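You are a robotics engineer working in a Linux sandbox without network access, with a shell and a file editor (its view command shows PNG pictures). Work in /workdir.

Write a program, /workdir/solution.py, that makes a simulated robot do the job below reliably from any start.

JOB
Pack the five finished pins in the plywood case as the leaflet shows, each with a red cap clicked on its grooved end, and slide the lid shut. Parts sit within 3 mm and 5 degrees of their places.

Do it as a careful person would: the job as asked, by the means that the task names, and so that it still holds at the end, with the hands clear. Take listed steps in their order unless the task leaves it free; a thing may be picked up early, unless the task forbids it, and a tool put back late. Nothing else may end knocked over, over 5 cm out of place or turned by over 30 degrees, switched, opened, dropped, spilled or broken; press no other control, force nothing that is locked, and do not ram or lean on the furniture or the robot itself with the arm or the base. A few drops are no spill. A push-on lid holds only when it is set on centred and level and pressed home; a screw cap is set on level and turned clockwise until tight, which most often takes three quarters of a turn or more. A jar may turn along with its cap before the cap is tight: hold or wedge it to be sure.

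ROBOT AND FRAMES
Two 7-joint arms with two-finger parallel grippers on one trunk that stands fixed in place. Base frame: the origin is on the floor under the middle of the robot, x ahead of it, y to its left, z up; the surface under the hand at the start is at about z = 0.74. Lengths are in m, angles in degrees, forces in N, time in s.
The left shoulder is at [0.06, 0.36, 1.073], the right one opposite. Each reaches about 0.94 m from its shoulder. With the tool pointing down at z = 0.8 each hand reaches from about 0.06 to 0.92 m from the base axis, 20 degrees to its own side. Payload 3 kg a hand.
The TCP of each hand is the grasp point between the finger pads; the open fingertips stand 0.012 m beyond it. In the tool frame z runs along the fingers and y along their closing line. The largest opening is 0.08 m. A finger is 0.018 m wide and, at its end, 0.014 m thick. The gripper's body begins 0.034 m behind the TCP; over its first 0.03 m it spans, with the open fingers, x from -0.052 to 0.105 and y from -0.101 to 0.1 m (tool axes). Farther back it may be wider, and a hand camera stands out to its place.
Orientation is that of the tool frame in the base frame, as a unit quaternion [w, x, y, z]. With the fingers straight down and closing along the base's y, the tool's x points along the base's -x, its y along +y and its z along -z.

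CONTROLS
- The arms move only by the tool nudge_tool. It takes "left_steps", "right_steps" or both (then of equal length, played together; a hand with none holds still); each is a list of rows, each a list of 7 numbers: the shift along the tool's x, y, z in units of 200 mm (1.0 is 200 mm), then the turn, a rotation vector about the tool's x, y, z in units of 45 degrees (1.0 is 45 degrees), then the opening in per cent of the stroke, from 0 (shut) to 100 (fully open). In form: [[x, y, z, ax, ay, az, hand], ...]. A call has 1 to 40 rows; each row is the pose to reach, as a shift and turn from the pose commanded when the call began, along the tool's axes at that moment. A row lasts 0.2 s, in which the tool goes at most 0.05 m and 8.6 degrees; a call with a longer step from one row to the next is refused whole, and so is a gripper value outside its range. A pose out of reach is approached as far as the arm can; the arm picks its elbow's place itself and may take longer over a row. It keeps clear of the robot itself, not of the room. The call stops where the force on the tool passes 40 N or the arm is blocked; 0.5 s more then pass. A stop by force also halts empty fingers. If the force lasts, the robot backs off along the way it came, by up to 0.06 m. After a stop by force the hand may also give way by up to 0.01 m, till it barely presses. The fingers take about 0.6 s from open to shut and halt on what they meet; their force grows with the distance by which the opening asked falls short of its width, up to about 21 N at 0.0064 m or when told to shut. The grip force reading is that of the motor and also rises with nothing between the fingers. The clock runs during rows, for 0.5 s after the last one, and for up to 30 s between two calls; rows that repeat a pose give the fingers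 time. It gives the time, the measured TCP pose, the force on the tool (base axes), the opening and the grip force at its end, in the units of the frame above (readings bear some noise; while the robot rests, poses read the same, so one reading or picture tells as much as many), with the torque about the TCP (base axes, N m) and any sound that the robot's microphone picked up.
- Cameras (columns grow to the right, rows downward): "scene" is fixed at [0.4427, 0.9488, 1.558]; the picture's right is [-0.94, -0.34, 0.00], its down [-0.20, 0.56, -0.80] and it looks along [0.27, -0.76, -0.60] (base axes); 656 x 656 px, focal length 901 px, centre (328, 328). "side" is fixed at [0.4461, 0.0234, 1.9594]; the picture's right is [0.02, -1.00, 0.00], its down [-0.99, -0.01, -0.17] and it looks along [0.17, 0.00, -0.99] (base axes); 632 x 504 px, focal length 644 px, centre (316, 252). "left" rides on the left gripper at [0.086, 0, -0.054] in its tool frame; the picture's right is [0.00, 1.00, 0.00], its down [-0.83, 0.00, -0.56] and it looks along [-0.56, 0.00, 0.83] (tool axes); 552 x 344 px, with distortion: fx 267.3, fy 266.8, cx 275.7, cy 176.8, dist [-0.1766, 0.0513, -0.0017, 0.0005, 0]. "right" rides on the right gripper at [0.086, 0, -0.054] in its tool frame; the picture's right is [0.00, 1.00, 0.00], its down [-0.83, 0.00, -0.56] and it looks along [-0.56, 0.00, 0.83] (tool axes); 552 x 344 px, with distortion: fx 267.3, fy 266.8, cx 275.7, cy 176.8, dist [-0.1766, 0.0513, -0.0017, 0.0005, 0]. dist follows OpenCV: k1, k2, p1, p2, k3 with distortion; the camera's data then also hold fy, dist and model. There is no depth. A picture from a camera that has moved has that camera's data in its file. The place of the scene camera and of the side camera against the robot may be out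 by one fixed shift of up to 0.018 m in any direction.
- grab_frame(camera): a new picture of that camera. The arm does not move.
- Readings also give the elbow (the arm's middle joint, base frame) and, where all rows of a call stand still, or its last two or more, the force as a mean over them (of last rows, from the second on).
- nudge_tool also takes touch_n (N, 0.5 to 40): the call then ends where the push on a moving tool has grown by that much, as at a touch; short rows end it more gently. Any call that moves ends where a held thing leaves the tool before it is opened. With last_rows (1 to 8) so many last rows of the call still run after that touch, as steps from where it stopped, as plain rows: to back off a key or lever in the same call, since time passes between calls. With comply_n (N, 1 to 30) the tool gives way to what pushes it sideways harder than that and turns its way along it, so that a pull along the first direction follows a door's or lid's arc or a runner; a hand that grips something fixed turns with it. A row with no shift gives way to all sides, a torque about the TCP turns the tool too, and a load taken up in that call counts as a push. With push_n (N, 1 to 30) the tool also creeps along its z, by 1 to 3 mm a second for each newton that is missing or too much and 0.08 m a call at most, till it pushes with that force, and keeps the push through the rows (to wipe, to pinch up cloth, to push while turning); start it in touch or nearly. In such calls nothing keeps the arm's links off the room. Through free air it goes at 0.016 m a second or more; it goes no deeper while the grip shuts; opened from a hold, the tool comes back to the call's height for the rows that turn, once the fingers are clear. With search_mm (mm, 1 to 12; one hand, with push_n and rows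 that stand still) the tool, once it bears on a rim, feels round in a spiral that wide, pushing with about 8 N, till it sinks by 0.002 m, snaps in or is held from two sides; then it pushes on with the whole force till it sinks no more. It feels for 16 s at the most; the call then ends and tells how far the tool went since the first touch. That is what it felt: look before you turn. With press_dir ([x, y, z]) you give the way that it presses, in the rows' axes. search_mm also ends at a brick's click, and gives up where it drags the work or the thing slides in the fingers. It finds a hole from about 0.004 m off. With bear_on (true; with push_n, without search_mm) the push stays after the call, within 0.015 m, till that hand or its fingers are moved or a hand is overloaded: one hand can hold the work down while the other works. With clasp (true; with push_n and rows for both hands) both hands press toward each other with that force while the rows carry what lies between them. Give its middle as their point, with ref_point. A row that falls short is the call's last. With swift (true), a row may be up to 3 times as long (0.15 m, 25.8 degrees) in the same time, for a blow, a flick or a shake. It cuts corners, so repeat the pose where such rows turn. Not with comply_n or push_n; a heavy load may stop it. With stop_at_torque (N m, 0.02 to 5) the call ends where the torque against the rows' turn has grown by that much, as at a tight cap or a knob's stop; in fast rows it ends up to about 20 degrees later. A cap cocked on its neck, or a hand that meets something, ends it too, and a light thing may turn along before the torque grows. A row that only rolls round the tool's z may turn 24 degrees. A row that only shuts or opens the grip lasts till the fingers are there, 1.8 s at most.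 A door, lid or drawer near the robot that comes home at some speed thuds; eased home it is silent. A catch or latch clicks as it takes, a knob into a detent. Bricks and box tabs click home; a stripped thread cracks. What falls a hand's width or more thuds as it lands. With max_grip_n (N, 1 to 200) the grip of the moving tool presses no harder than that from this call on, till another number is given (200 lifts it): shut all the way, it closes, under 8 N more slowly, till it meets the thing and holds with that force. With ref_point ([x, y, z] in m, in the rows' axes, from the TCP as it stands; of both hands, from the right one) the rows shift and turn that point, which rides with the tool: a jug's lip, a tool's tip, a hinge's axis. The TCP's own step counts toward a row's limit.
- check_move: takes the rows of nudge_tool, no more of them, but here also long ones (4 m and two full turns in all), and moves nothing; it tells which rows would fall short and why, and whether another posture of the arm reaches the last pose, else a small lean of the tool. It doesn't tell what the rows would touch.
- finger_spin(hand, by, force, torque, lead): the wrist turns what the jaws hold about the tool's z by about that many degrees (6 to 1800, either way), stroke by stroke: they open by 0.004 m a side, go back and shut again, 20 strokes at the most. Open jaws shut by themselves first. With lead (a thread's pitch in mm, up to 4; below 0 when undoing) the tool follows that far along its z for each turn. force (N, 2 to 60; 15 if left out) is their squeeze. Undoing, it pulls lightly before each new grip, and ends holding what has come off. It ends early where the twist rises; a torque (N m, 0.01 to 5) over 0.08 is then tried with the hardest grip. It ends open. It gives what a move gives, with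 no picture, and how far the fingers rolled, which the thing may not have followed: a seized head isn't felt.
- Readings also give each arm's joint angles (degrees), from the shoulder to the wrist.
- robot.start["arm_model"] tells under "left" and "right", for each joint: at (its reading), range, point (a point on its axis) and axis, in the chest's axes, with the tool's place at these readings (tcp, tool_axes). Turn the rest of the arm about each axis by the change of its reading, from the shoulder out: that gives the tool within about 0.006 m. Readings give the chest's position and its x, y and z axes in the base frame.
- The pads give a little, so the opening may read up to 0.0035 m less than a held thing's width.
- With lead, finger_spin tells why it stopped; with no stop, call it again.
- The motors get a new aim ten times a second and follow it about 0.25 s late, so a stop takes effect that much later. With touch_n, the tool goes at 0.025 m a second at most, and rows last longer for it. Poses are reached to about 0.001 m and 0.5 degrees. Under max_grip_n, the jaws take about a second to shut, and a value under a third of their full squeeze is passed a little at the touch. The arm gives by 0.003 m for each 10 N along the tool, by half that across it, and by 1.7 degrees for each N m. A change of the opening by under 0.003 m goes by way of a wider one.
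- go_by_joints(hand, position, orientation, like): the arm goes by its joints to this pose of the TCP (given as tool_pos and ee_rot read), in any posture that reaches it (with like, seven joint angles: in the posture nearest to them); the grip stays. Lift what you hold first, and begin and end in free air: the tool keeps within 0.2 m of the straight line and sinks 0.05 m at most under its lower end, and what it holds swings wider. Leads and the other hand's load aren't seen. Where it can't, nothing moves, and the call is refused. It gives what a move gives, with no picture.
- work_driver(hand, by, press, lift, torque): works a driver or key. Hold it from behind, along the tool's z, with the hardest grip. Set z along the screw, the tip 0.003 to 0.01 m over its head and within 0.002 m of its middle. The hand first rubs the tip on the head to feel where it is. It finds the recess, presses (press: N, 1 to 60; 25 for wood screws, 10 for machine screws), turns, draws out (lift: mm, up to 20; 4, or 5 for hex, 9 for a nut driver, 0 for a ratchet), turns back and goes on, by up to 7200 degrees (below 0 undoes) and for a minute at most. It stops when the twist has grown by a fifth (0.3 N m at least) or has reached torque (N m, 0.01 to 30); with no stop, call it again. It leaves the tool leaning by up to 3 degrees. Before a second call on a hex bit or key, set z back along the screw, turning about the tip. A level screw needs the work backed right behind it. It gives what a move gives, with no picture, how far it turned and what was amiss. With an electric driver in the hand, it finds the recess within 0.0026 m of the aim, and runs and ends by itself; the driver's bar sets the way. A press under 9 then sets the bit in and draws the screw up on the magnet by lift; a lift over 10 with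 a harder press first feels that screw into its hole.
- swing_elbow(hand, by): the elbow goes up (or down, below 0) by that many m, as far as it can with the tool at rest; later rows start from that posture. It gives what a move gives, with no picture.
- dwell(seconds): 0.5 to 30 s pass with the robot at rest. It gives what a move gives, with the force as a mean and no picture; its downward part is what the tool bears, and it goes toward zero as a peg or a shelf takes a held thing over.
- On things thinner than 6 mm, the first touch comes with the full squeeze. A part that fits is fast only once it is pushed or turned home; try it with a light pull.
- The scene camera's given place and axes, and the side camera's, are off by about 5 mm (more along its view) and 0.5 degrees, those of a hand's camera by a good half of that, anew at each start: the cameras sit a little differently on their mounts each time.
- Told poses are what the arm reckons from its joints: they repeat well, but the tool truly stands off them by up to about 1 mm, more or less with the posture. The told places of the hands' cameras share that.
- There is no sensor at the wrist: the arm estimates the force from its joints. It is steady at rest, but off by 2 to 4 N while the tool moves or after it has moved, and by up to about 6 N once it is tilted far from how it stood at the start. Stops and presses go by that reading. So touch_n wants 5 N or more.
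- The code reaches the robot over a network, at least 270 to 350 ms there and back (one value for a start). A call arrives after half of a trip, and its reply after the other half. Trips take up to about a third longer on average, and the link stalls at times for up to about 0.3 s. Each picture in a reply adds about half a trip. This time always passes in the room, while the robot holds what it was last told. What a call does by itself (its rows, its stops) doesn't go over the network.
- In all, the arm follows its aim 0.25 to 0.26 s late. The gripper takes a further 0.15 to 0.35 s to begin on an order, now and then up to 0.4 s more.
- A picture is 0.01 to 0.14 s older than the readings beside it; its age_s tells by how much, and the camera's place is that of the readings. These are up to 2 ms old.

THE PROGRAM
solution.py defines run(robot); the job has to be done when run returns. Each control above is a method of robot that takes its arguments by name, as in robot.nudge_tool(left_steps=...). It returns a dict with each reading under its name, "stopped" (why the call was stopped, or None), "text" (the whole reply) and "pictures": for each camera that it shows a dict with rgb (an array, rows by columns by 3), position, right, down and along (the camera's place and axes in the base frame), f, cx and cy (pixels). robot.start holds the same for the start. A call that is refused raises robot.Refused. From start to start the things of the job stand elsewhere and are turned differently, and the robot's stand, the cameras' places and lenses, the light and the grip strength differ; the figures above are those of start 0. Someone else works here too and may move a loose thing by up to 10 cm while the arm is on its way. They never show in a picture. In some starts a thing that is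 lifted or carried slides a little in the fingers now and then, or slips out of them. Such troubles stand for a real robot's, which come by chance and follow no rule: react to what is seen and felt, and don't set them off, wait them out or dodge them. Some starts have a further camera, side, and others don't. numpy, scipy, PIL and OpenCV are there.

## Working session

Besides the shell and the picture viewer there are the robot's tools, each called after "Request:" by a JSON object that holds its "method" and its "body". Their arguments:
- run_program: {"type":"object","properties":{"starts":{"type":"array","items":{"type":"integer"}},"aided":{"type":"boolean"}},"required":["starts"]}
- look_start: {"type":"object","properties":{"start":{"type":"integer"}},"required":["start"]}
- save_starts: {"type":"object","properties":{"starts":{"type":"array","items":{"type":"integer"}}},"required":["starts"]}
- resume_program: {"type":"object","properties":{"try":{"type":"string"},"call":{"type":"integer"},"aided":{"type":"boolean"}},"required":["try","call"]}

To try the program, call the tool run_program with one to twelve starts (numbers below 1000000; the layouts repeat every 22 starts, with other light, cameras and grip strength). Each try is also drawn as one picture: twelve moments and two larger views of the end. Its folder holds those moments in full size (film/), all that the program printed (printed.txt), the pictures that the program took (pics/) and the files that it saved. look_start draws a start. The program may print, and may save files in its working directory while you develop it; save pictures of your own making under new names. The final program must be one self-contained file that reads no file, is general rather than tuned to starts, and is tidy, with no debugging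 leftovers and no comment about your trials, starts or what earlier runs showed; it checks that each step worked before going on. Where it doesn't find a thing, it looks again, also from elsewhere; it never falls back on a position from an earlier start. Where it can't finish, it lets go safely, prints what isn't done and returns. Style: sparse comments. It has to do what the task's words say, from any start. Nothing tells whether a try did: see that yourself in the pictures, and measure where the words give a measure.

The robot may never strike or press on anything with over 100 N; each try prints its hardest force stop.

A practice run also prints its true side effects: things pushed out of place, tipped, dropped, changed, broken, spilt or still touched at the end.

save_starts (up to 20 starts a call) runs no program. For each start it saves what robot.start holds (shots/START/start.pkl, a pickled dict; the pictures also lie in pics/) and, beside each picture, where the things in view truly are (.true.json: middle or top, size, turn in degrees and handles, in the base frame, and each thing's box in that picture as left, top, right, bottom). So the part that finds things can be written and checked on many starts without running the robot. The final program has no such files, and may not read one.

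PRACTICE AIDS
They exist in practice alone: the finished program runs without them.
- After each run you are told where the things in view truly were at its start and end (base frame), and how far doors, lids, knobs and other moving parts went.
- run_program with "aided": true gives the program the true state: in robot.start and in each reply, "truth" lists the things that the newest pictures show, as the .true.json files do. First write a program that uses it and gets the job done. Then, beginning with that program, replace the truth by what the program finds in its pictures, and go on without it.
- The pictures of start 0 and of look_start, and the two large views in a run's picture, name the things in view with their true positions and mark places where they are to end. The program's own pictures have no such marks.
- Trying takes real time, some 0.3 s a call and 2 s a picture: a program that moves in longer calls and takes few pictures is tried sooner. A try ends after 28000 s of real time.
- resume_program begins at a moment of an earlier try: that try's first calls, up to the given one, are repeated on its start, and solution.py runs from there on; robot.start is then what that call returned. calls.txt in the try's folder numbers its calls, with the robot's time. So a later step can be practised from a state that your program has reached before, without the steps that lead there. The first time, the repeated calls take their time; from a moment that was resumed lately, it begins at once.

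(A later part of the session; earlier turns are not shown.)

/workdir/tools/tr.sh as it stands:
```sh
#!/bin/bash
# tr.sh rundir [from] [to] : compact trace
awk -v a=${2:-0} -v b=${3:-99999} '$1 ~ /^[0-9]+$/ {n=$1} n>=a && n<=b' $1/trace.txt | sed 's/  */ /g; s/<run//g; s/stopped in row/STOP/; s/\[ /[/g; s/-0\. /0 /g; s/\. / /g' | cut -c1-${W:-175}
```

```bash
cd /workdir && W=190 tools/tr.sh runs/048_start245 28 68; echo; W=190 tools/tr.sh runs/048_start249 60 100
```

```text
 28 LOOK r confirm<bring_case<pack_comb drift [-0.1 -0.1 -0.2]
 fit confirm<bring_case<pack_comb case [680.1 -50.5 0 0 0 6.1] d [0 -0.5 0 0 0 0.1] 0.99 
 29 68.8 r travel<go<grasp [790 -314.3 71.4] yaw 90.6 [0.1 0.1] w 31.7 F [-0.1 0.2 1.2] q -7 52 14 79 -14 50 -80 
 30 LOOK r confirm<grasp<take drift [0.1 -0.1 0.3]
 fit confirm<grasp<take beech comb [789.7 -298.4 0 0 0 0.7] d [-0.3 0.3 0 0 0 0 ] 0.82 
 31 71.7 r grasp<take<tackle [789.4 -314.4 49.8] yaw 90.6 [0.1 0.1] w 31.7 F [0.7 -0.3 -0.1] q -7 55 14 78 -15 49 -80 
 32 73.7 r grasp<take<tackle [790 -314.8 22 ] yaw 91.1 [0.1 0.1] w 31.7 F [0.6 1 0.7] q -6 58 13 77 -15 47 -80 
 33 75.4 r set_jaws<close_on<grasp [790.5 -314.4 23.3] yaw 91.1 [-0.2 0.1] w 11.0 F [0.8 0.8 2.8] q -6 58 13 76 -15 47 -80 
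 34 77.0 r lift<take<tackle [789.9 -314.4 61.7] yaw 91.0 [-0.2 0.1] w 11.0 F [0.1 -0.3 0.7] q -7 54 14 78 -15 50 -80 
 35 80.2 r travel<go<hover [720.3 -62.1 106.2] yaw 96.2 [0.1 0.1] w 11.0 F [-0.2 0.1 0.5] q 10 48 18 82 -17 52 -63 
 36 LOOK r hover<pack_comb drift [0.1 -0.4 -0.3]
 fit check_load<hover<pack_comb beech comb [719 -46.1 84.1 0.5 0 6.1] d [0 0 0.6 -0.1 -0.4 0 ] 0.65 
 fit confirm<hover<pack_comb case [680.1 -50.7 0 0 0 6.2] d [0 -0.2 0 0 0 0.2] 0.95 
 37 86.8 r lower_comb<pack_comb [718.8 -62.5 95.4] yaw 96.3 [7.4 1.1] w 11.0 F [0.9 -0.3 0.9] q 6 49 22 85 -12 47 -68 
 38 93.8 r lower_comb<pack_comb [721.4 -65.3 29 ] yaw 96.3 [-0.5 -0.2] w 11.0 F [-2 -1.8 8 ] q 12 56 15 80 -18 47 -63 
 39 95.9 r set_jaws<let_go<pack_comb [721.4 -65.2 29.1] yaw 96.3 [-0.5 -0.2] w 19.2 F [0.6 -0.9 1 ] q 12 56 15 80 -18 47 -63 
 40 97.9 r let_go<pack_comb [720.2 -65.1 85.4] yaw 96.3 [-0.5 -0.2] w 19.2 F [0.3 -0.8 1 ] q 11 50 17 82 -17 50 -63 
 41 102.0 r pack_comb [698 -49.1 135 ] yaw 6.2 [0 -0.1] w 19.2 F [2.5 -0.3 -0.7] q 24 41 2 88 -2 51 21 
 42 LOOK r check_packed<pack_comb drift [0 0 -0.]
 fit confirm<check_packed<pack_comb case [682.4 -53.3 0 0 0 6.2] d [2 -2.9 0 0 0 0 ] 0.86 
 fit offset<sits<review beech comb [720.2 -49.6 6.3 -0.1 -0.2 6.2] d [0 -0.4 0.3 -0.1 -0.2 0 ] 0.74 
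 SNAP 42 beech comb 1
 43 109.6 r travel<go<rake [807.2 -209.9 120.9] yaw 161.0 [5.8 -24.2] w 79.9 F [1.2 -0.3 -1.3] q -12 48 25 92 -39 22 -125 
 44 112.1 r travel<go<rake [830.7 -244.5 92.9] yaw 195.2 [7.7 -28.8] w 79.9 F [2.1 0.3 -0.2] q -18 56 29 87 -50 17 -157 
 45 LOOK r rake<tackle<fetch drift [-0.3 -0.1 -0.3]
 46 LOOK r confirm<rake<tackle drift [0.1 0 -0.1]
 fit confirm<rake<tackle beech comb [864.7 -247.7 0 0 0 15.1] d [-0.6 0.1 0 0 0 0 ] 0.87 
 47 115.6 r rake<tackle<fetch [878.8 -244.2 50.9] yaw 194.9 [7.6 -29 ] w 79.9 F [1.1 -0.8 -0.5] q -14 69 30 69 -47 22 -164 
 48 117.7 r rake<tackle<fetch [879.1 -243.8 34.9] yaw 194.9 [7.5 -29.4] w 79.9 F [1 -0.6 0.4] q -13 71 29 67 -47 20 -163 STOP 5 (right hand): the force on the tool changed by as much as was 
##### Setback: the fingers met something behind the beech comb.
 49 118.8 r set_jaws<let_go<draw_back [879.2 -244.2 34.8] yaw 194.9 [7.5 -28.8] w 79.9 F [0.8 -0.3 0.1] q -13 71 29 67 -47 21 -164 
 50 120.4 r let_go<draw_back [863.8 -247.9 60.6] yaw 194.9 [7.5 -28.8] w 79.9 F [1 -0.4 -0.5] q -15 65 29 75 -48 20 -161 
 51 122.5 r rise<draw_back [863.9 -248.2 225.1] yaw 194.9 [7.5 -28.8] w 79.9 F [2.6 -1.1 -0.7] q -22 50 39 81 -41 32 -166 
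 SNAP 51 hunt beech comb
 52 127.9 r travel<go<look_round [808 -249 260.8] yaw 41.8 [1.7 -6.3] w 79.9 F [1.7 -0.7 0.9] q -2 39 15 75 -10 61 -28 
 53 130.6 r travel<go<look_round [792.7 -247.2 259.2] yaw 0.3 [-0.1 -0.1] w 79.9 F [0 0.2 -0.4] q 3 40 8 71 -6 69 11 
 54 LOOK r look_round<hunt<account drift [-0.1 -0.3 -0.1]
 55 134.7 r travel<go<look_round [835.1 -303.2 260 ] yaw 74.7 [-0.1 0.1] w 79.9 F [0.2 -0.4 0.7] q -5 52 17 51 -14 78 -66 
 56 LOOK r look_round<hunt<account drift [-0.1 -0.2 -0.1]
 57 139.1 r travel<go<look_round [815.8 -284.4 259.4] yaw 150.2 [-0.1 -0.1] w 79.9 F [1.6 -1.2 1.2] q -12 48 31 62 -24 75 -135 
 58 LOOK r look_round<hunt<account drift [-0.1 -0.4 0 ]
 fit confirm<look_round<hunt lid [641.6 -281 0 0 0 -1.5] d [0.5 0 0 0 0 0 ] 0.95 
 STRAY beech comb [864.7 -247.7 770 ] found 20s
 fit hunt<account beech comb [885.1 -298.9 0 0 0 14.2] d [0 0 0 0 0 0.] 0.81 
 59 154.7 r travel<go<look_round [819.2 -299.4 134.9] yaw -0.1 [0.3 0.3] w 79.9 F [1.1 -0.4 0.6] q 1 52 5 68 -4 60 6 
 60 LOOK r look_round<hunt<account drift [-0.1 -0.3 -0.3]
 61 159.0 r travel<go<look_round [842.4 -326.6 134.6] yaw 74.9 [-0.3 -0.2] w 79.9 F [0.3 -1.9 0 ] q -6 59 16 57 -15 65 -67 
 62 LOOK r look_round<hunt<account drift [-0.1 0.1 -0.3]
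 63 163.6 r travel<go<look_round [841.7 -315.8 135.2] yaw 150.1 [0.2 0.3] w 79.9 F [0 -0.6 -0.5] q -11 62 26 56 -25 68 -138 
 64 LOOK r look_round<hunt<account drift [0.2 -0.1 0.1]
 fit confirm<look_round<hunt lid [640.9 -281.2 0 0 0 -1.5] d [-0.7 -0.2 0 0 0 0 ] 0.94 
 fit offset<sits<claim beech comb [644.6 -57.6 8.6 -0.4 0 6.2] d [0 0 2.6 -0.4 0 0 ] 0.35 
 STRAY beech comb [885.1 -298.9 770 ] found 12s
 fit hunt<account beech comb [884.8 -298.8 0 0 0 14.3] d [0 0 0 0 0 0.] 0.84 
 SNAP 64 beech comb 1
 65 175.9 r travel<go<rake [850.4 -296.1 93.8] yaw 194.5 [7.6 -28.8] w 79.9 F [1.4 0.7 -0.1] q -22 58 31 84 -46 19 -165 
 66 LOOK r rake<tackle<fetch drift [-0.4 0 -0.1]
 67 LOOK r confirm<rake<tackle drift [0 0 0.]
 fit confirm<rake<tackle beech comb [884.2 -299.2 0 0 0 14.3] d [-0.7 -0.2 0 0 0 0 ] 0.87 
 68 179.3 r rake<tackle<fetch [898.5 -296.2 50 ] yaw 194.0 [7.4 -28.9] w 79.9 F [1.8 -0.8 -0.7] q -17 73 32 63 -43 24 -172 

 60 144.4 r set_jaws<let_go<put_down [814.5 -258 21.7] yaw 90.1 [0.1 0.1] w 21.2 F [-1.7 0.6 0.2] q -1 65 13 64 -15 53 -76 
 61 146.3 r let_go<put_down<fetch [814.4 -258.2 61.5] yaw 90.1 [0.1 0.1] w 21.2 F [-1.4 -0.4 -0.7] q -1 60 14 66 -14 55 -76 
 62 148.5 r travel<go<grasp [815.2 -225.8 72 ] yaw 90.1 [0.1 0.1] w 32.1 F [-0.8 -0.3 -0.8] q 1 60 14 64 -14 57 -74 
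 63 LOOK r confirm<grasp<take drift [0.2 -0.3 0.2]
 fit confirm<grasp<take beech comb [814.2 -210.4 0 0 0 0 ] d [-0.8 -0.4 0 0 0 0 ] 0.86 
 64 151.3 r grasp<take<tackle [814.2 -226.8 49.8] yaw 90.1 [0.3 -0.3] w 32.1 F [-2.1 -0.1 -1.3] q 1 62 14 64 -15 55 -74 
 65 153.3 r grasp<take<tackle [814.2 -225.9 22.3] yaw 90.2 [0 0.2] w 32.1 F [-1.3 -1.2 0.3] q 2 66 13 62 -15 54 -74 
 66 154.8 r set_jaws<close_on<grasp [814.3 -225.8 22.3] yaw 90.2 [0 0.2] w 11.1 F [-1.1 -1.3 0.1] q 2 66 13 62 -15 54 -74 
 67 156.8 r lift<take<tackle [813.8 -225.7 62.2] yaw 90.2 [0 0.2] w 11.1 F [-0.6 0.3 -0.6] q 1 61 14 64 -14 56 -74 
 68 159.8 r travel<go<hover [666.8 -23.7 104.7] yaw 95.8 [0 -0.2] w 11.1 F [-0.7 -1.3 -0.7] q 14 43 18 92 -17 48 -57 
 69 LOOK r hover<pack_comb drift [0.1 -0.1 0.4]
 fit check_load<hover<pack_comb beech comb [664.6 -8.5 82.7 0.1 0.1 5.8] d [0.6 0.7 -0.3 -0.1 -0.3 0.1] 0.76 
 fit confirm<hover<pack_comb case [702 -4.7 0 0 0 5.7] d [-0.6 -0.9 0 0 0 -0.1] 0.97 
 70 167.3 r lower_comb<pack_comb [665.3 -23.4 94.9] yaw 96.0 [7.4 0.6] w 11.1 F [-0.7 -0.6 0.3] q 9 44 22 95 -12 42 -62 
 71 174.0 r lower_comb<pack_comb [667.7 -26.1 42.8] yaw 95.4 [0.3 -0.3] w 11.1 F [-1.3 -0.4 1.1] q 15 49 16 91 -18 42 -56 STOP 29 (right hand): the force on the tool changed by as much as wa
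 72 175.4 r set_jaws<let_go<pack_comb [667.2 -27 41.9] yaw 95.3 [-0.1 -0.3] w 19.1 F [-1.4 -0.5 -0.5] q 15 49 16 91 -18 42 -56 
 73 177.5 r let_go<pack_comb [667.1 -26.9 102.1] yaw 95.3 [-0.1 -0.3] w 19.1 F [-0.5 0 -0.3] q 14 43 18 92 -17 47 -57 
 74 181.3 r pack_comb [644.3 -10.3 135.1] yaw 6.1 [0.1 0.1] w 19.1 F [-0.9 -0.4 -0.7] q 28 36 3 96 -2 48 26 
 75 LOOK r check_packed<pack_comb drift [0.1 -0.3 0 ]
 fit confirm<check_packed<pack_comb case [702.1 -6.2 0 0 0 6.3] d [-0.1 -1.6 0 0 0 0.6] 0.82 
 fit offset<sits<review beech comb [664.3 -10.7 6 -0.2 0 6.3] d [0 -0.2 0 -0.2 0 0 ] 0.53 
##### Setback: not all is in its place after the beech comb was let go.
 76 183.8 r set_jaws<let_go<draw_back [644.4 -10.4 135.1] yaw 6.2 [0.1 0.1] w 19.1 F [-0.8 -0.6 -0.5] q 28 36 3 96 -2 48 26 
 77 185.5 r let_go<draw_back [644.3 -10.5 165.2] yaw 6.2 [0.1 0.1] w 19.1 F [-1.1 -0.3 -0.5] q 28 34 3 96 -2 51 26 
 78 187.1 r rise<draw_back [644.1 -10.4 225.2] yaw 6.2 [0.1 0.1] w 19.1 F [-0.7 -0.6 -0.1] q 28 29 4 94 -2 57 26 
 79 191.0 r travel<go<view [799.5 -330.7 260.2] yaw 89.6 [-0.1 0.2] w 79.8 F [-0.8 -0.2 -0.8] q -5 40 10 71 -7 70 -84 
 80 LOOK r view<survey<doubt drift [-0.1 0 0.3]
 fit find<collect<survey case [703.3 -6.4 0 0 0 6.2] d [-2.5 -4.9 0 0 0 2.2] 0.92 
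 SNAP 80 hunt beech comb
 81 196.2 r travel<park<go [500.1 -480.8 308.6] yaw 0.3 [0.5 -0.1] w 79.8 F [-0.4 -0.1 0.7] q -14 -14 -2 138 0 56 -16 
 82 200.2 l travel<go<look_round [606.9 -10.3 259.2] yaw 0.0 [0.1 -0.2] w 80.0 F [0.4 -1.4 0.7] q 10 26 29 97 -14 60 43 
 83 LOOK l look_round<hunt<account drift [0 0.1 0.1]
 84 204.8 l travel<go<look_round [649.3 45 259.7] yaw -75.1 [0.1 0.1] w 80.0 F [0.5 -1.4 0.2] q -5 30 40 94 -21 63 -34 
 85 LOOK l look_round<hunt<account drift [-0.6 -0.7 -0.5]
 86 209.2 l travel<go<look_round [714.3 18.3 259.6] yaw -150.2 [0.1 0.5] w 80.0 F [0.6 -0.2 0.5] q -2 49 48 70 -35 76 -107 
 87 LOOK l look_round<hunt<account drift [-1.2 0.2 -0.2]
 fit confirm<look_round<hunt cap [549.9 201 0 0 0 0 ] d [0.2 -0.1 0 0 0 0 ] 0.97 
 fit confirm<look_round<hunt cap [681.6 157.3 0 0 0 0 ] d [-0.3 0 0 0 0 0 ] 0.98 
 fit confirm<look_round<hunt cap [615 143.9 0 0 0 0 ] d [0.1 0.2 0 0 0 0 ] 0.97 
 fit confirm<look_round<hunt case [702.2 -5.9 0 0 0 6.5] d [-1 0.7 0 0 0 0.4] 0.91 
 STRAY beech comb [664.3 -10.4 770 ] found 5s
 fit hunt<account beech comb [662.3 -11.3 31.1 13.9 -170.3 -9.2] d [0 0 0 0 0 -0.] 0.69 
 88 221.2 l travel<go<look_round [632.5 -9.6 135.6] yaw -0.1 [-0.1 0.1] w 80.0 F [-0.4 -1.9 0.5] q 13 39 23 95 -19 50 44 
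 89 LOOK l look_round<hunt<account drift [-0.1 0.1 0.2]
 90 225.2 l travel<go<look_round [652.2 18.4 134.3] yaw -74.9 [0.2 -0.1] w 80.0 F [0 -2 -0.6] q 1 43 34 94 -29 52 -28 
 91 LOOK l look_round<hunt<account drift [-0.5 -0.4 -0.1]
 92 229.8 l travel<go<look_round [687.1 5.4 135 ] yaw -150.1 [0.3 0.3] w 80.0 F [-0.9 -1.2 1.3] q -3 54 45 81 -40 62 -100 
 93 LOOK l look_round<hunt<account drift [-1.4 0 -0.2]
 fit confirm<look_round<hunt cap [549.5 201.8 0 0 0 0 ] d [-0.4 0.8 0 0 0 0 ] 0.99 
 fit confirm<look_round<hunt cap [682 158.2 0 0 0 0 ] d [0.3 1 0 0 0 0 ] 1.00 
 fit confirm<look_round<hunt cap [615.3 144.6 0 0 0 0 ] d [0.4 0.7 0 0 0 0 ] 0.99 
 fit confirm<look_round<hunt case [702.7 -5.7 0 0 0 6.5] d [0.4 0.2 0 0 0 0 ] 0.98 
 fit offset<sits<claim beech comb [665 -10.3 4.6 -2.7 -0.2 6.5] d [0 0.1 -1.4 -2.7 0 0 ] 0.43 
 STRAY beech comb [660.7 -10.3 770 ] found 5s
 fit hunt<account beech comb [666.1 -7.5 25.3 12.9 -0.7 5.6] d [0 0 0 0 0 -0.] 0.73 
 SNAP 93 beech comb 1
 SNAP 93 tackle beech comb
 94 243.2 l travel<park<go [501.6 480.5 310.2] yaw -0.1 [0.1 0.2] w 80.0 F [0.4 -1.3 0.8] q -53 -17 36 137 12 58 -25 
 95 247.4 r travel<go<grasp [669.1 -40.7 90 ] yaw 95.4 [12.6 -0.1] w 31.9 F [-0.7 -0.4 -0.7] q 10 42 18 99 -1 36 -72 
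 96 LOOK r confirm<grasp<take drift [0.2 0.1 0.1]
 fit confirm<grasp<take beech comb [665.7 -9.2 25.3 12.9 -0.7 5.4] d [-0.6 -1.6 0.4 0 -0.1 -0.2] 0.82 
 97 249.9 r grasp<take<tackle [667.3 -36 71 ] yaw 95.3 [13.2 -0.2] w 31.9 F [-1.1 -0.5 -0.5] q 10 44 18 99 -1 33 -72 
 98 251.9 r grasp<take<tackle [667.1 -28.8 43 ] yaw 95.3 [13.2 -0.2] w 31.9 F [-0.2 -0.5 0.5] q 11 48 18 97 -2 31 -72 
 99 253.4 r set_jaws<close_on<grasp [667.1 -29.1 43.1] yaw 95.4 [12.9 -0.4] w 11.3 F [-0.6 -0.2 0.3] q 12 48 17 97 -2 32 -71 
100 255.0 r lift<take<tackle [667.6 -29.7 82.8] yaw 95.4 [12.9 -0.3] w 11.3 F [-0.4 -0.4 -0.2] q 10 43 18 98 -1 35 -71 
```

Request:
{"method": "run_program", "body": {"starts": [256,257,258,259,260,261,262,263,264,265,266,267]}}

```text
start 256: the program ran to its end; ended at 752 s after 336 calls; force stops 0; side effects: none; picture: runs/049_start256/film.png
truly, at the start (base frame, m): plywood case middle [0.781, -0.022, 0.769], turned -118.0 degrees; beech comb middle [0.782, -0.263, 0.75], turned -92.0 degrees; black comb middle [0.852, 0.252, 0.748], turned -89.0 degrees; beech comb middle [0.932, -0.261, 0.75], turned -77.0 degrees; black comb middle [0.907, 0.217, 0.748], turned -101.0 degrees; finished steel pin middle [0.7, 0.338, 0.823], turned -84.0 degrees; finished steel pin middle [0.705, 0.294, 0.823], turned -84.0 degrees; finished steel pin middle [0.71, 0.249, 0.823], turned -84.0 degrees; finished steel pin middle [0.715, 0.204, 0.823], turned -84.0 degrees; finished steel pin middle [0.72, 0.159, 0.823], turned -84.0 degrees; sliding plywood lid middle [0.657, -0.318, 0.752], turned -80.0 degrees; red end cap middle [0.678, 0.394, 0.749], turned -79.0 degrees; red end cap middle [0.563, 0.237, 0.749], turned -61.0 degrees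; red end cap middle [0.55, 0.168, 0.749], turned -87.0 degrees; red end cap middle [0.627, 0.214, 0.749], turned -124.0 degrees; red end cap middle [0.626, 0.055, 0.749], turned -70.0 degrees
truly, at the end (base frame, m): plywood case middle [0.781, -0.022, 0.769], turned -118.0 degrees; beech comb middle [0.814, -0.04, 0.756], turned -118.0 degrees; black comb middle [0.814, -0.04, 0.775], turned 62.0 degrees; beech comb middle [0.747, -0.004, 0.756], turned 62.0 degrees; black comb middle [0.747, -0.004, 0.775], turned -118.0 degrees; finished steel pin middle [0.809, 0.035, 0.766], turned -118.0 degrees; finished steel pin middle [0.75, -0.078, 0.766], turned -118.0 degrees; finished steel pin middle [0.794, 0.007, 0.766], turned -118.0 degrees; finished steel pin middle [0.765, -0.05, 0.766], turned -118.0 degrees; finished steel pin middle [0.779, -0.021, 0.766], turned -118.0 degrees; sliding plywood lid middle [0.777, -0.02, 0.798], turned -118.0 degrees; red end cap middle [0.84, -0.053, 0.766], turned 64.0 degrees; red end cap middle [0.87, 0.003, 0.766], turned -118.0 degrees; red end cap middle [0.811, -0.11, 0.766], turned -118.0 degrees; red end cap middle [0.826, -0.082, 0.766], turned -118.0 degrees; red end cap middle [0.855, -0.025, 0.766], turned -118.0 degrees

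start 257: the program ran to its end; ended at 930 s after 393 calls; force stops 0; side effects: none; picture: runs/049_start257/film.png
truly, at the start (base frame, m): plywood case middle [0.752, -0.009, 0.769], turned -93.0 degrees; beech comb middle [0.802, -0.239, 0.75], turned -89.0 degrees; black comb middle [0.81, 0.206, 0.748], turned -101.0 degrees; beech comb middle [0.87, -0.289, 0.75], turned -68.0 degrees; black comb middle [0.866, 0.27, 0.748], turned -94.0 degrees; finished steel pin middle [0.724, 0.316, 0.823], turned -96.0 degrees; finished steel pin middle [0.719, 0.271, 0.823], turned -96.0 degrees; finished steel pin middle [0.714, 0.227, 0.823], turned -96.0 degrees; finished steel pin middle [0.71, 0.182, 0.823], turned -96.0 degrees; finished steel pin middle [0.705, 0.137, 0.823], turned -96.0 degrees; sliding plywood lid middle [0.659, -0.261, 0.752], turned -84.0 degrees; red end cap middle [0.701, 0.411, 0.749], turned -63.0 degrees; red end cap middle [0.64, 0.286, 0.749], turned -69.0 degrees; red end cap middle [0.633, 0.118, 0.749], turned -88.0 degrees; red end cap middle [0.586, 0.218, 0.749], turned -115.0 degrees; red end cap middle [0.576, 0.084, 0.749], turned -53.0 degrees
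truly, at the end (base frame, m): plywood case middle [0.751, -0.01, 0.769], turned -93.0 degrees; beech comb middle [0.789, -0.012, 0.756], turned -93.0 degrees; black comb middle [0.788, -0.012, 0.775], turned -93.0 degrees; beech comb middle [0.713, -0.008, 0.756], turned 87.0 degrees; black comb middle [0.712, -0.008, 0.775], turned -93.0 degrees; finished steel pin middle [0.753, 0.054, 0.766], turned -93.0 degrees; finished steel pin middle [0.746, -0.074, 0.766], turned -93.0 degrees; finished steel pin middle [0.75, 0.022, 0.766], turned -93.0 degrees; finished steel pin middle [0.748, -0.042, 0.766], turned -93.0 degrees; finished steel pin middle [0.749, -0.01, 0.766], turned -93.0 degrees; sliding plywood lid middle [0.746, -0.01, 0.798], turned -93.0 degrees; red end cap middle [0.815, -0.078, 0.766], turned -93.0 degrees; red end cap middle [0.819, 0.018, 0.766], turned -93.0 degrees; red end cap middle [0.818, -0.014, 0.766], turned -93.0 degrees; red end cap middle [0.822, 0.05, 0.766], turned -93.0 degrees; red end cap middle [0.817, -0.046, 0.766], turned -93.0 degrees
[46] Setback: not all is in its place after the beech comb was let go.
[165] Setback: the capped pin has shifted in the fingers.
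[280] Setback: the capped pin left the fingers.

start 258: the program ran to its end; ended at 717 s after 317 calls; force stops 0; side effects: none; picture: runs/049_start258/film.png
truly, at the start (base frame, m): plywood case middle [0.793, -0.028, 0.769], turned -112.0 degrees; beech comb middle [0.802, -0.269, 0.75], turned -89.0 degrees; black comb middle [0.915, 0.241, 0.748], turned -94.0 degrees; beech comb middle [0.893, -0.25, 0.75], turned -112.0 degrees; black comb middle [0.82, 0.246, 0.748], turned -64.0 degrees; finished steel pin middle [0.719, 0.351, 0.823], turned -97.0 degrees; finished steel pin middle [0.713, 0.307, 0.823], turned -97.0 degrees; finished steel pin middle [0.708, 0.262, 0.823], turned -97.0 degrees; finished steel pin middle [0.703, 0.217, 0.823], turned -97.0 degrees; finished steel pin middle [0.697, 0.173, 0.823], turned -97.0 degrees; sliding plywood lid middle [0.67, -0.324, 0.752], turned -83.0 degrees; red end cap middle [0.592, 0.269, 0.749], turned -105.0 degrees; red end cap middle [0.631, 0.316, 0.749], turned -66.0 degrees; red end cap middle [0.585, 0.23, 0.749], turned -85.0 degrees; red end cap middle [0.582, 0.153, 0.749], turned -71.0 degrees; red end cap middle [0.614, 0.195, 0.749], turned -97.0 degrees
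truly, at the end (base frame, m): plywood case middle [0.794, -0.027, 0.769], turned -112.0 degrees; beech comb middle [0.829, -0.041, 0.756], turned -112.0 degrees; black comb middle [0.758, -0.013, 0.775], turned -112.0 degrees; beech comb middle [0.758, -0.013, 0.756], turned -112.0 degrees; black comb middle [0.829, -0.041, 0.775], turned -112.0 degrees; finished steel pin middle [0.817, 0.033, 0.766], turned -112.0 degrees; finished steel pin middle [0.769, -0.086, 0.766], turned -112.0 degrees; finished steel pin middle [0.804, 0.003, 0.766], turned -112.0 degrees; finished steel pin middle [0.78, -0.056, 0.766], turned -112.0 degrees; finished steel pin middle [0.792, -0.027, 0.766], turned -112.0 degrees; sliding plywood lid middle [0.789, -0.025, 0.798], turned -112.0 degrees; red end cap middle [0.844, -0.082, 0.766], turned -112.0 degrees; red end cap middle [0.881, 0.007, 0.766], turned -112.0 degrees; red end cap middle [0.856, -0.052, 0.766], turned -112.0 degrees; red end cap middle [0.833, -0.112, 0.766], turned -112.0 degrees; red end cap middle [0.868, -0.023, 0.766], turned -112.0 degrees

start 259: the program ran to its end; ended at 873 s after 377 calls; force stops 0; side effects: none; picture: runs/049_start259/film.png
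truly, at the start (base frame, m): plywood case middle [0.809, -0.049, 0.769], turned -89.0 degrees; beech comb middle [0.673, -0.127, 0.75], turned -108.0 degrees; black comb middle [0.818, 0.266, 0.748], turned -83.0 degrees; beech comb middle [0.824, -0.255, 0.75], turned -119.0 degrees; black comb middle [0.87, 0.156, 0.748], turned -90.0 degrees; finished steel pin middle [0.745, 0.3, 0.823], turned -100.0 degrees; finished steel pin middle [0.737, 0.256, 0.823], turned -100.0 degrees; finished steel pin middle [0.729, 0.211, 0.823], turned -100.0 degrees; finished steel pin middle [0.72, 0.167, 0.823], turned -100.0 degrees; finished steel pin middle [0.712, 0.123, 0.823], turned -100.0 degrees; sliding plywood lid middle [0.642, -0.359, 0.752], turned -98.0 degrees; red end cap middle [0.644, 0.358, 0.749], turned -111.0 degrees; red end cap middle [0.598, 0.236, 0.749], turned -95.0 degrees; red end cap middle [0.616, 0.293, 0.749], turned -87.0 degrees; red end cap middle [0.599, 0.071, 0.749], turned -76.0 degrees; red end cap middle [0.555, 0.095, 0.749], turned -68.0 degrees
truly, at the end (base frame, m): plywood case middle [0.809, -0.049, 0.769], turned -89.0 degrees; beech comb middle [0.847, -0.049, 0.756], turned -89.0 degrees; black comb middle [0.846, -0.049, 0.775], turned 91.0 degrees; beech comb middle [0.77, -0.05, 0.756], turned -89.0 degrees; black comb middle [0.77, -0.05, 0.775], turned -89.0 degrees; finished steel pin middle [0.806, 0.015, 0.766], turned -89.0 degrees; finished steel pin middle [0.808, -0.113, 0.766], turned -89.0 degrees; finished steel pin middle [0.807, -0.017, 0.766], turned -89.0 degrees; finished steel pin middle [0.807, -0.081, 0.766], turned -89.0 degrees; finished steel pin middle [0.807, -0.049, 0.766], turned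 -89.0 degrees; sliding plywood lid middle [0.804, -0.05, 0.798], turned -89.0 degrees; red end cap middle [0.877, -0.112, 0.766], turned -89.0 degrees; red end cap middle [0.875, 0.016, 0.766], turned -89.0 degrees; red end cap middle [0.876, -0.016, 0.766], turned -89.0 degrees; red end cap middle [0.876, -0.048, 0.766], turned 91.0 degrees; red end cap middle [0.876, -0.08, 0.766], turned -89.0 degrees
[49] Setback: the beech comb left the fingers.
[154] Setback: the capped pin has shifted in the fingers.
[205] Setback: the capped pin has shifted in the fingers.
[347] Setback: the lid has shifted in the fingers.

start 260: the program ran to its end; ended at 731 s after 329 calls; force stops 0; side effects: none; picture: runs/049_start260/film.png
truly, at the start (base frame, m): plywood case middle [0.777, -0.028, 0.769], turned -99.0 degrees; beech comb middle [0.784, -0.276, 0.75], turned -91.0 degrees; black comb middle [0.84, 0.227, 0.748], turned -86.0 degrees; beech comb middle [0.871, -0.292, 0.75], turned -59.0 degrees; black comb middle [0.927, 0.236, 0.748], turned -80.0 degrees; finished steel pin middle [0.748, 0.301, 0.823], turned -87.0 degrees; finished steel pin middle [0.751, 0.256, 0.823], turned -87.0 degrees; finished steel pin middle [0.753, 0.211, 0.823], turned -87.0 degrees; finished steel pin middle [0.756, 0.166, 0.823], turned -87.0 degrees; finished steel pin middle [0.758, 0.121, 0.823], turned -87.0 degrees; sliding plywood lid middle [0.643, -0.258, 0.752], turned -90.0 degrees; red end cap middle [0.68, 0.299, 0.749], turned -124.0 degrees; red end cap middle [0.565, 0.26, 0.749], turned -109.0 degrees; red end cap middle [0.567, 0.166, 0.749], turned -54.0 degrees; red end cap middle [0.634, 0.251, 0.749], turned -91.0 degrees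; red end cap middle [0.555, 0.082, 0.749], turned -105.0 degrees
truly, at the end (base frame, m): plywood case middle [0.847, -0.072, 0.769], turned -99.0 degrees; beech comb middle [0.885, -0.078, 0.756], turned -99.0 degrees; black comb middle [0.885, -0.078, 0.775], turned -99.0 degrees; beech comb middle [0.81, -0.066, 0.756], turned 81.0 degrees; black comb middle [0.81, -0.066, 0.775], turned -99.0 degrees; finished steel pin middle [0.857, -0.009, 0.766], turned -99.0 degrees; finished steel pin middle [0.835, -0.135, 0.766], turned -99.0 degrees; finished steel pin middle [0.851, -0.04, 0.766], turned -99.0 degrees; finished steel pin middle [0.841, -0.103, 0.766], turned -99.0 degrees; finished steel pin middle [0.846, -0.072, 0.766], turned -99.0 degrees; sliding plywood lid middle [0.843, -0.071, 0.798], turned -99.0 degrees; red end cap middle [0.914, -0.083, 0.766], turned -99.0 degrees; red end cap middle [0.903, -0.146, 0.766], turned -99.0 degrees; red end cap middle [0.919, -0.051, 0.766], turned 81.0 degrees; red end cap middle [0.909, -0.115, 0.766], turned -99.0 degrees; red end cap middle [0.925, -0.02, 0.766], turned -99.0 degrees
[22] Setback: the case is not where it was.

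start 261: the program ran to its end; ended at 753 s after 337 calls; force stops 0; side effects: none; picture: runs/049_start261/film.png
truly, at the start (base frame, m): plywood case middle [0.763, -0.044, 0.769], turned -82.0 degrees; beech comb middle [0.79, -0.263, 0.75], turned -88.0 degrees; black comb middle [0.829, 0.262, 0.748], turned -104.0 degrees; beech comb middle [0.919, -0.218, 0.75], turned -87.0 degrees; black comb middle [0.9, 0.198, 0.748], turned -83.0 degrees; finished steel pin middle [0.741, 0.364, 0.823], turned -89.0 degrees; finished steel pin middle [0.742, 0.319, 0.823], turned -89.0 degrees; finished steel pin middle [0.743, 0.274, 0.823], turned -89.0 degrees; finished steel pin middle [0.744, 0.229, 0.823], turned -89.0 degrees; finished steel pin middle [0.746, 0.184, 0.823], turned -89.0 degrees; sliding plywood lid middle [0.632, -0.31, 0.752], turned -88.0 degrees; red end cap middle [0.758, 0.424, 0.749], turned -102.0 degrees; red end cap middle [0.58, 0.308, 0.749], turned -102.0 degrees; red end cap middle [0.587, 0.113, 0.749], turned -101.0 degrees; red end cap middle [0.617, 0.24, 0.749], turned -106.0 degrees; red end cap middle [0.604, 0.021, 0.749], turned -54.0 degrees
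truly, at the end (base frame, m): plywood case middle [0.763, -0.043, 0.769], turned -82.0 degrees; beech comb middle [0.801, -0.038, 0.756], turned -82.0 degrees; black comb middle [0.801, -0.038, 0.775], turned -82.0 degrees; beech comb middle [0.725, -0.049, 0.756], turned -82.0 degrees; black comb middle [0.725, -0.049, 0.775], turned -82.0 degrees; finished steel pin middle [0.752, 0.02, 0.766], turned -82.0 degrees; finished steel pin middle [0.77, -0.107, 0.766], turned -82.0 degrees; finished steel pin middle [0.757, -0.012, 0.766], turned -82.0 degrees; finished steel pin middle [0.766, -0.075, 0.766], turned -82.0 degrees; finished steel pin middle [0.761, -0.043, 0.766], turned -82.0 degrees; sliding plywood lid middle [0.759, -0.044, 0.798], turned -82.0 degrees; red end cap middle [0.834, -0.065, 0.766], turned 98.0 degrees; red end cap middle [0.839, -0.097, 0.766], turned -82.0 degrees; red end cap middle [0.825, -0.002, 0.766], turned -82.0 degrees; red end cap middle [0.82, 0.03, 0.766], turned -82.0 degrees; red end cap middle [0.83, -0.034, 0.766], turned -82.0 degrees

start 262: the program ran to its end; ended at 840 s after 370 calls; force stops 0; side effects: none; picture: runs/049_start262/film.png
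truly, at the start (base frame, m): plywood case middle [0.753, -0.026, 0.769], turned -110.0 degrees; beech comb middle [0.811, -0.246, 0.75], turned -87.0 degrees; black comb middle [0.842, 0.211, 0.748], turned -90.0 degrees; beech comb middle [0.848, -0.266, 0.75], turned -89.0 degrees; black comb middle [0.931, 0.225, 0.748], turned -105.0 degrees; finished steel pin middle [0.763, 0.375, 0.823], turned -88.0 degrees; finished steel pin middle [0.764, 0.33, 0.823], turned -88.0 degrees; finished steel pin middle [0.766, 0.285, 0.823], turned -88.0 degrees; finished steel pin middle [0.767, 0.24, 0.823], turned -88.0 degrees; finished steel pin middle [0.768, 0.195, 0.823], turned -88.0 degrees; sliding plywood lid middle [0.68, -0.325, 0.752], turned -96.0 degrees; red end cap middle [0.688, 0.219, 0.749], turned -124.0 degrees; red end cap middle [0.585, 0.324, 0.749], turned -114.0 degrees; red end cap middle [0.627, 0.267, 0.749], turned -81.0 degrees; red end cap middle [0.635, 0.216, 0.749], turned -96.0 degrees; red end cap middle [0.608, 0.116, 0.749], turned -105.0 degrees
truly, at the end (base frame, m): plywood case middle [0.692, -0.027, 0.769], turned -91.0 degrees; beech comb middle [0.731, -0.028, 0.756], turned 89.0 degrees; black comb middle [0.731, -0.028, 0.775], turned -91.0 degrees; beech comb middle [0.654, -0.027, 0.756], turned 89.0 degrees; black comb middle [0.654, -0.027, 0.775], turned -91.0 degrees; finished steel pin middle [0.693, 0.036, 0.766], turned -91.0 degrees; finished steel pin middle [0.691, -0.092, 0.766], turned -91.0 degrees; finished steel pin middle [0.692, 0.004, 0.766], turned -91.0 degrees; finished steel pin middle [0.692, -0.06, 0.766], turned -91.0 degrees; finished steel pin middle [0.691, -0.028, 0.766], turned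 -91.0 degrees; sliding plywood lid middle [0.688, -0.027, 0.798], turned -91.0 degrees; red end cap middle [0.761, -0.061, 0.766], turned -91.0 degrees; red end cap middle [0.762, 0.035, 0.766], turned -91.0 degrees; red end cap middle [0.761, 0.003, 0.766], turned -91.0 degrees; red end cap middle [0.76, -0.093, 0.766], turned -91.0 degrees; red end cap middle [0.76, -0.029, 0.766], turned -91.0 degrees
[50] Setback: not all is in its place after the beech comb was let go.
[85] Setback: the fingers met something by the beech comb.

start 263: the program ran to its end; ended at 723 s after 323 calls; force stops 0; side effects: none; picture: runs/049_start263/film.png
truly, at the start (base frame, m): plywood case middle [0.81, -0.049, 0.769], turned -89.0 degrees; beech comb middle [0.797, -0.25, 0.75], turned -90.0 degrees; black comb middle [0.846, 0.232, 0.748], turned -90.0 degrees; beech comb middle [0.852, -0.273, 0.75], turned -72.0 degrees; black comb middle [0.891, 0.155, 0.748], turned -101.0 degrees; finished steel pin middle [0.765, 0.33, 0.823], turned -105.0 degrees; finished steel pin middle [0.754, 0.287, 0.823], turned -105.0 degrees; finished steel pin middle [0.742, 0.243, 0.823], turned -105.0 degrees; finished steel pin middle [0.731, 0.2, 0.823], turned -105.0 degrees; finished steel pin middle [0.72, 0.156, 0.823], turned -105.0 degrees; sliding plywood lid middle [0.656, -0.368, 0.752], turned -73.0 degrees; red end cap middle [0.589, 0.306, 0.749], turned -71.0 degrees; red end cap middle [0.556, 0.185, 0.749], turned -96.0 degrees; red end cap middle [0.598, 0.256, 0.749], turned -107.0 degrees; red end cap middle [0.647, 0.083, 0.749], turned -71.0 degrees; red end cap middle [0.596, 0.028, 0.749], turned -58.0 degrees
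truly, at the end (base frame, m): plywood case middle [0.809, -0.047, 0.769], turned -88.0 degrees; beech comb middle [0.848, -0.045, 0.756], turned -88.0 degrees; black comb middle [0.847, -0.045, 0.775], turned -88.0 degrees; beech comb middle [0.771, -0.048, 0.756], turned -88.0 degrees; black comb middle [0.771, -0.048, 0.775], turned 92.0 degrees; finished steel pin middle [0.805, 0.017, 0.766], turned -88.0 degrees; finished steel pin middle [0.809, -0.111, 0.766], turned -88.0 degrees; finished steel pin middle [0.807, -0.015, 0.766], turned -88.0 degrees; finished steel pin middle [0.808, -0.079, 0.766], turned -88.0 degrees; finished steel pin middle [0.807, -0.047, 0.766], turned -88.0 degrees; sliding plywood lid middle [0.805, -0.047, 0.798], turned -88.0 degrees; red end cap middle [0.875, -0.012, 0.766], turned -88.0 degrees; red end cap middle [0.874, 0.02, 0.766], turned -88.0 degrees; red end cap middle [0.878, -0.108, 0.766], turned -88.0 degrees; red end cap middle [0.876, -0.044, 0.766], turned 92.0 degrees; red end cap middle [0.877, -0.076, 0.766], turned -88.0 degrees

start 264: the program ran to its end; ended at 759 s after 343 calls; force stops 0; side effects: none; picture: runs/049_start264/film.png
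truly, at the start (base frame, m): plywood case middle [0.792, -0.037, 0.769], turned -96.0 degrees; beech comb middle [0.912, -0.25, 0.75], turned -95.0 degrees; black comb middle [0.847, 0.217, 0.748], turned -91.0 degrees; beech comb middle [0.847, -0.279, 0.75], turned -111.0 degrees; black comb middle [0.881, 0.178, 0.748], turned -89.0 degrees; finished steel pin middle [0.72, 0.37, 0.823], turned -78.0 degrees; finished steel pin middle [0.73, 0.326, 0.823], turned -78.0 degrees; finished steel pin middle [0.739, 0.282, 0.823], turned -78.0 degrees; finished steel pin middle [0.749, 0.238, 0.823], turned -78.0 degrees; finished steel pin middle [0.758, 0.194, 0.823], turned -78.0 degrees; sliding plywood lid middle [0.666, -0.317, 0.752], turned -100.0 degrees; red end cap middle [0.57, 0.32, 0.749], turned -119.0 degrees; red end cap middle [0.557, 0.226, 0.749], turned -90.0 degrees; red end cap middle [0.591, 0.239, 0.749], turned -77.0 degrees; red end cap middle [0.581, 0.14, 0.749], turned -96.0 degrees; red end cap middle [0.631, 0.091, 0.749], turned -105.0 degrees
truly, at the end (base frame, m): plywood case middle [0.734, 0.033, 0.769], turned -96.0 degrees; beech comb middle [0.696, 0.037, 0.756], turned -96.0 degrees; black comb middle [0.771, 0.029, 0.775], turned 84.0 degrees; beech comb middle [0.772, 0.029, 0.756], turned -96.0 degrees; black comb middle [0.695, 0.037, 0.775], turned -96.0 degrees; finished steel pin middle [0.739, 0.097, 0.766], turned -96.0 degrees; finished steel pin middle [0.726, -0.031, 0.766], turned -96.0 degrees; finished steel pin middle [0.735, 0.065, 0.766], turned -96.0 degrees; finished steel pin middle [0.728, 0.001, 0.766], turned -96.0 degrees; finished steel pin middle [0.732, 0.033, 0.766], turned -96.0 degrees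; sliding plywood lid middle [0.729, 0.034, 0.798], turned -96.0 degrees; red end cap middle [0.807, 0.09, 0.766], turned -96.0 degrees; red end cap middle [0.794, -0.038, 0.766], turned -96.0 degrees; red end cap middle [0.804, 0.058, 0.766], turned -96.0 degrees; red end cap middle [0.797, -0.006, 0.766], turned -96.0 degrees; red end cap middle [0.8, 0.026, 0.766], turned -96.0 degrees

start 265: the program ran to its end; ended at 718 s after 320 calls; force stops 0; side effects: none; picture: runs/049_start265/film.png
truly, at the start (base frame, m): plywood case middle [0.751, -0.005, 0.769], turned -105.0 degrees; beech comb middle [0.789, -0.263, 0.75], turned -87.0 degrees; black comb middle [0.837, 0.239, 0.748], turned -89.0 degrees; beech comb middle [0.849, -0.267, 0.75], turned -95.0 degrees; black comb middle [0.919, 0.182, 0.748], turned -115.0 degrees; finished steel pin middle [0.739, 0.336, 0.823], turned -83.0 degrees; finished steel pin middle [0.744, 0.291, 0.823], turned -83.0 degrees; finished steel pin middle [0.75, 0.246, 0.823], turned -83.0 degrees; finished steel pin middle [0.755, 0.202, 0.823], turned -83.0 degrees; finished steel pin middle [0.76, 0.157, 0.823], turned -83.0 degrees; sliding plywood lid middle [0.661, -0.351, 0.752], turned -76.0 degrees; red end cap middle [0.555, 0.202, 0.749], turned -107.0 degrees; red end cap middle [0.607, 0.297, 0.749], turned -100.0 degrees; red end cap middle [0.558, 0.162, 0.749], turned -83.0 degrees; red end cap middle [0.66, 0.259, 0.749], turned -119.0 degrees; red end cap middle [0.594, 0.078, 0.749], turned -56.0 degrees
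truly, at the end (base frame, m): plywood case middle [0.751, -0.005, 0.769], turned -105.0 degrees; beech comb middle [0.788, -0.016, 0.756], turned -105.0 degrees; black comb middle [0.788, -0.016, 0.775], turned -105.0 degrees; beech comb middle [0.714, 0.005, 0.756], turned -105.0 degrees; black comb middle [0.714, 0.005, 0.775], turned 75.0 degrees; finished steel pin middle [0.766, 0.057, 0.766], turned -105.0 degrees; finished steel pin middle [0.732, -0.067, 0.766], turned -105.0 degrees; finished steel pin middle [0.758, 0.026, 0.766], turned -105.0 degrees; finished steel pin middle [0.741, -0.036, 0.766], turned -105.0 degrees; finished steel pin middle [0.749, -0.005, 0.766], turned -105.0 degrees; sliding plywood lid middle [0.747, -0.003, 0.798], turned -105.0 degrees; red end cap middle [0.808, -0.054, 0.766], turned -105.0 degrees; red end cap middle [0.833, 0.038, 0.766], turned -105.0 degrees; red end cap middle [0.825, 0.007, 0.766], turned 75.0 degrees; red end cap middle [0.799, -0.085, 0.766], turned -105.0 degrees; red end cap middle [0.816, -0.023, 0.766], turned 75.0 degrees

start 266: the program ran to its end; ended at 1190 s after 422 calls; force stops 0; side effects: none; picture: runs/049_start266/film.png
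truly, at the start (base frame, m): plywood case middle [0.75, -0.029, 0.769], turned -82.0 degrees; beech comb middle [0.877, -0.288, 0.75], turned -85.0 degrees; black comb middle [0.84, 0.199, 0.748], turned -97.0 degrees; beech comb middle [0.811, -0.281, 0.75], turned -97.0 degrees; black comb middle [0.923, 0.235, 0.748], turned -112.0 degrees; finished steel pin middle [0.755, 0.339, 0.823], turned -98.0 degrees; finished steel pin middle [0.75, 0.294, 0.823], turned -98.0 degrees; finished steel pin middle [0.744, 0.25, 0.823], turned -98.0 degrees; finished steel pin middle [0.738, 0.205, 0.823], turned -98.0 degrees; finished steel pin middle [0.732, 0.161, 0.823], turned -98.0 degrees; sliding plywood lid middle [0.657, -0.329, 0.752], turned -65.0 degrees; red end cap middle [0.576, 0.327, 0.749], turned -120.0 degrees; red end cap middle [0.628, 0.324, 0.749], turned -62.0 degrees; red end cap middle [0.559, 0.199, 0.749], turned -92.0 degrees; red end cap middle [0.588, 0.137, 0.749], turned -122.0 degrees; red end cap middle [0.648, 0.147, 0.749], turned -53.0 degrees
truly, at the end (base frame, m): plywood case middle [0.691, -0.033, 0.769], turned -83.0 degrees; beech comb middle [0.653, -0.037, 0.756], turned -83.0 degrees; black comb middle [0.802, 0.098, 0.746], turned 159.0 degrees; beech comb middle [0.728, -0.029, 0.756], turned -83.0 degrees; black comb middle [0.729, -0.029, 0.775], turned -83.0 degrees; finished steel pin middle [0.681, 0.03, 0.766], turned -83.0 degrees; finished steel pin middle [0.696, -0.097, 0.766], turned -83.0 degrees; finished steel pin middle [0.685, -0.001, 0.766], turned -83.0 degrees; finished steel pin middle [0.693, -0.065, 0.766], turned -83.0 degrees; finished steel pin middle [0.69, -0.033, 0.766], turned -83.0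 degrees; sliding plywood lid middle [0.657, -0.329, 0.752], turned -65.0 degrees; red end cap middle [0.765, -0.089, 0.766], turned -83.0 degrees; red end cap middle [0.753, 0.006, 0.766], turned -83.0 degrees; red end cap middle [0.75, 0.038, 0.766], turned -83.0 degrees; red end cap middle [0.762, -0.057, 0.766], turned -83.0 degrees; red end cap middle [0.758, -0.025, 0.766], turned 97.0 degrees
[242] Setback: the black comb left the fingers.
[301] Setback: no black comb can be grasped where it is.
[316] Setback: no black comb can be grasped where it is.
[331] Setback: no black comb can be grasped where it is.
[346] Setback: no black comb can be grasped where it is.
[361] Setback: no black comb can be grasped where it is.
[376] Setback: no black comb can be grasped where it is.
[391] Setback: no black comb can be grasped where it is.
[406] Setback: no black comb can be grasped where it is.
[421] Setback: no black comb can be grasped where it is.
[421] Not done, as there were too many setbacks. Still to go in: 1 x black comb, 1 x lid.

start 267: the program ran to its end; ended at 832 s after 357 calls; force stops 0; side effects: none; picture: runs/049_start267/film.png
truly, at the start (base frame, m): plywood case middle [0.785, -0.041, 0.769], turned -85.0 degrees; beech comb middle [0.79, -0.299, 0.75], turned -89.0 degrees; black comb middle [0.836, 0.186, 0.748], turned -83.0 degrees; beech comb middle [0.865, -0.248, 0.75], turned -75.0 degrees; black comb middle [0.881, 0.212, 0.748], turned -86.0 degrees; finished steel pin middle [0.735, 0.314, 0.823], turned -84.0 degrees; finished steel pin middle [0.74, 0.269, 0.823], turned -84.0 degrees; finished steel pin middle [0.745, 0.224, 0.823], turned -84.0 degrees; finished steel pin middle [0.75, 0.18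, 0.823], turned -84.0 degrees; finished steel pin middle [0.755, 0.135, 0.823], turned -84.0 degrees; sliding plywood lid middle [0.642, -0.281, 0.752], turned -92.0 degrees; red end cap middle [0.58, 0.256, 0.749], turned -106.0 degrees; red end cap middle [0.618, 0.327, 0.749], turned -81.0 degrees; red end cap middle [0.574, 0.176, 0.749], turned -123.0 degrees; red end cap middle [0.565, 0.113, 0.749], turned -68.0 degrees; red end cap middle [0.619, 0.191, 0.749], turned -60.0 degrees
truly, at the end (base frame, m): plywood case middle [0.784, -0.041, 0.769], turned -85.0 degrees; beech comb middle [0.822, -0.038, 0.756], turned -85.0 degrees; black comb middle [0.822, -0.038, 0.775], turned -85.0 degrees; beech comb middle [0.746, -0.045, 0.756], turned -85.0 degrees; black comb middle [0.746, -0.045, 0.775], turned -85.0 degrees; finished steel pin middle [0.778, 0.022, 0.766], turned -85.0 degrees; finished steel pin middle [0.788, -0.105, 0.766], turned -85.0 degrees; finished steel pin middle [0.78, -0.01, 0.766], turned -85.0 degrees; finished steel pin middle [0.786, -0.073, 0.766], turned -85.0 degrees; finished steel pin middle [0.783, -0.042, 0.766], turned -85.0 degrees; sliding plywood lid middle [0.779, -0.042, 0.798], turned -86.0 degrees; red end cap middle [0.852, -0.036, 0.766], turned -85.0 degrees; red end cap middle [0.855, -0.068, 0.766], turned -85.0 degrees; red end cap middle [0.857, -0.1, 0.766], turned -85.0 degrees; red end cap middle [0.847, 0.028, 0.766], turned -85.0 degrees; red end cap middle [0.849, -0.004, 0.766], turned -86.0 degrees
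[109] Setback: the cap left the fingers.
[296] Setback: the black comb is not plain to see in the fingers.
[300] Setback: the black comb left the fingers.
```

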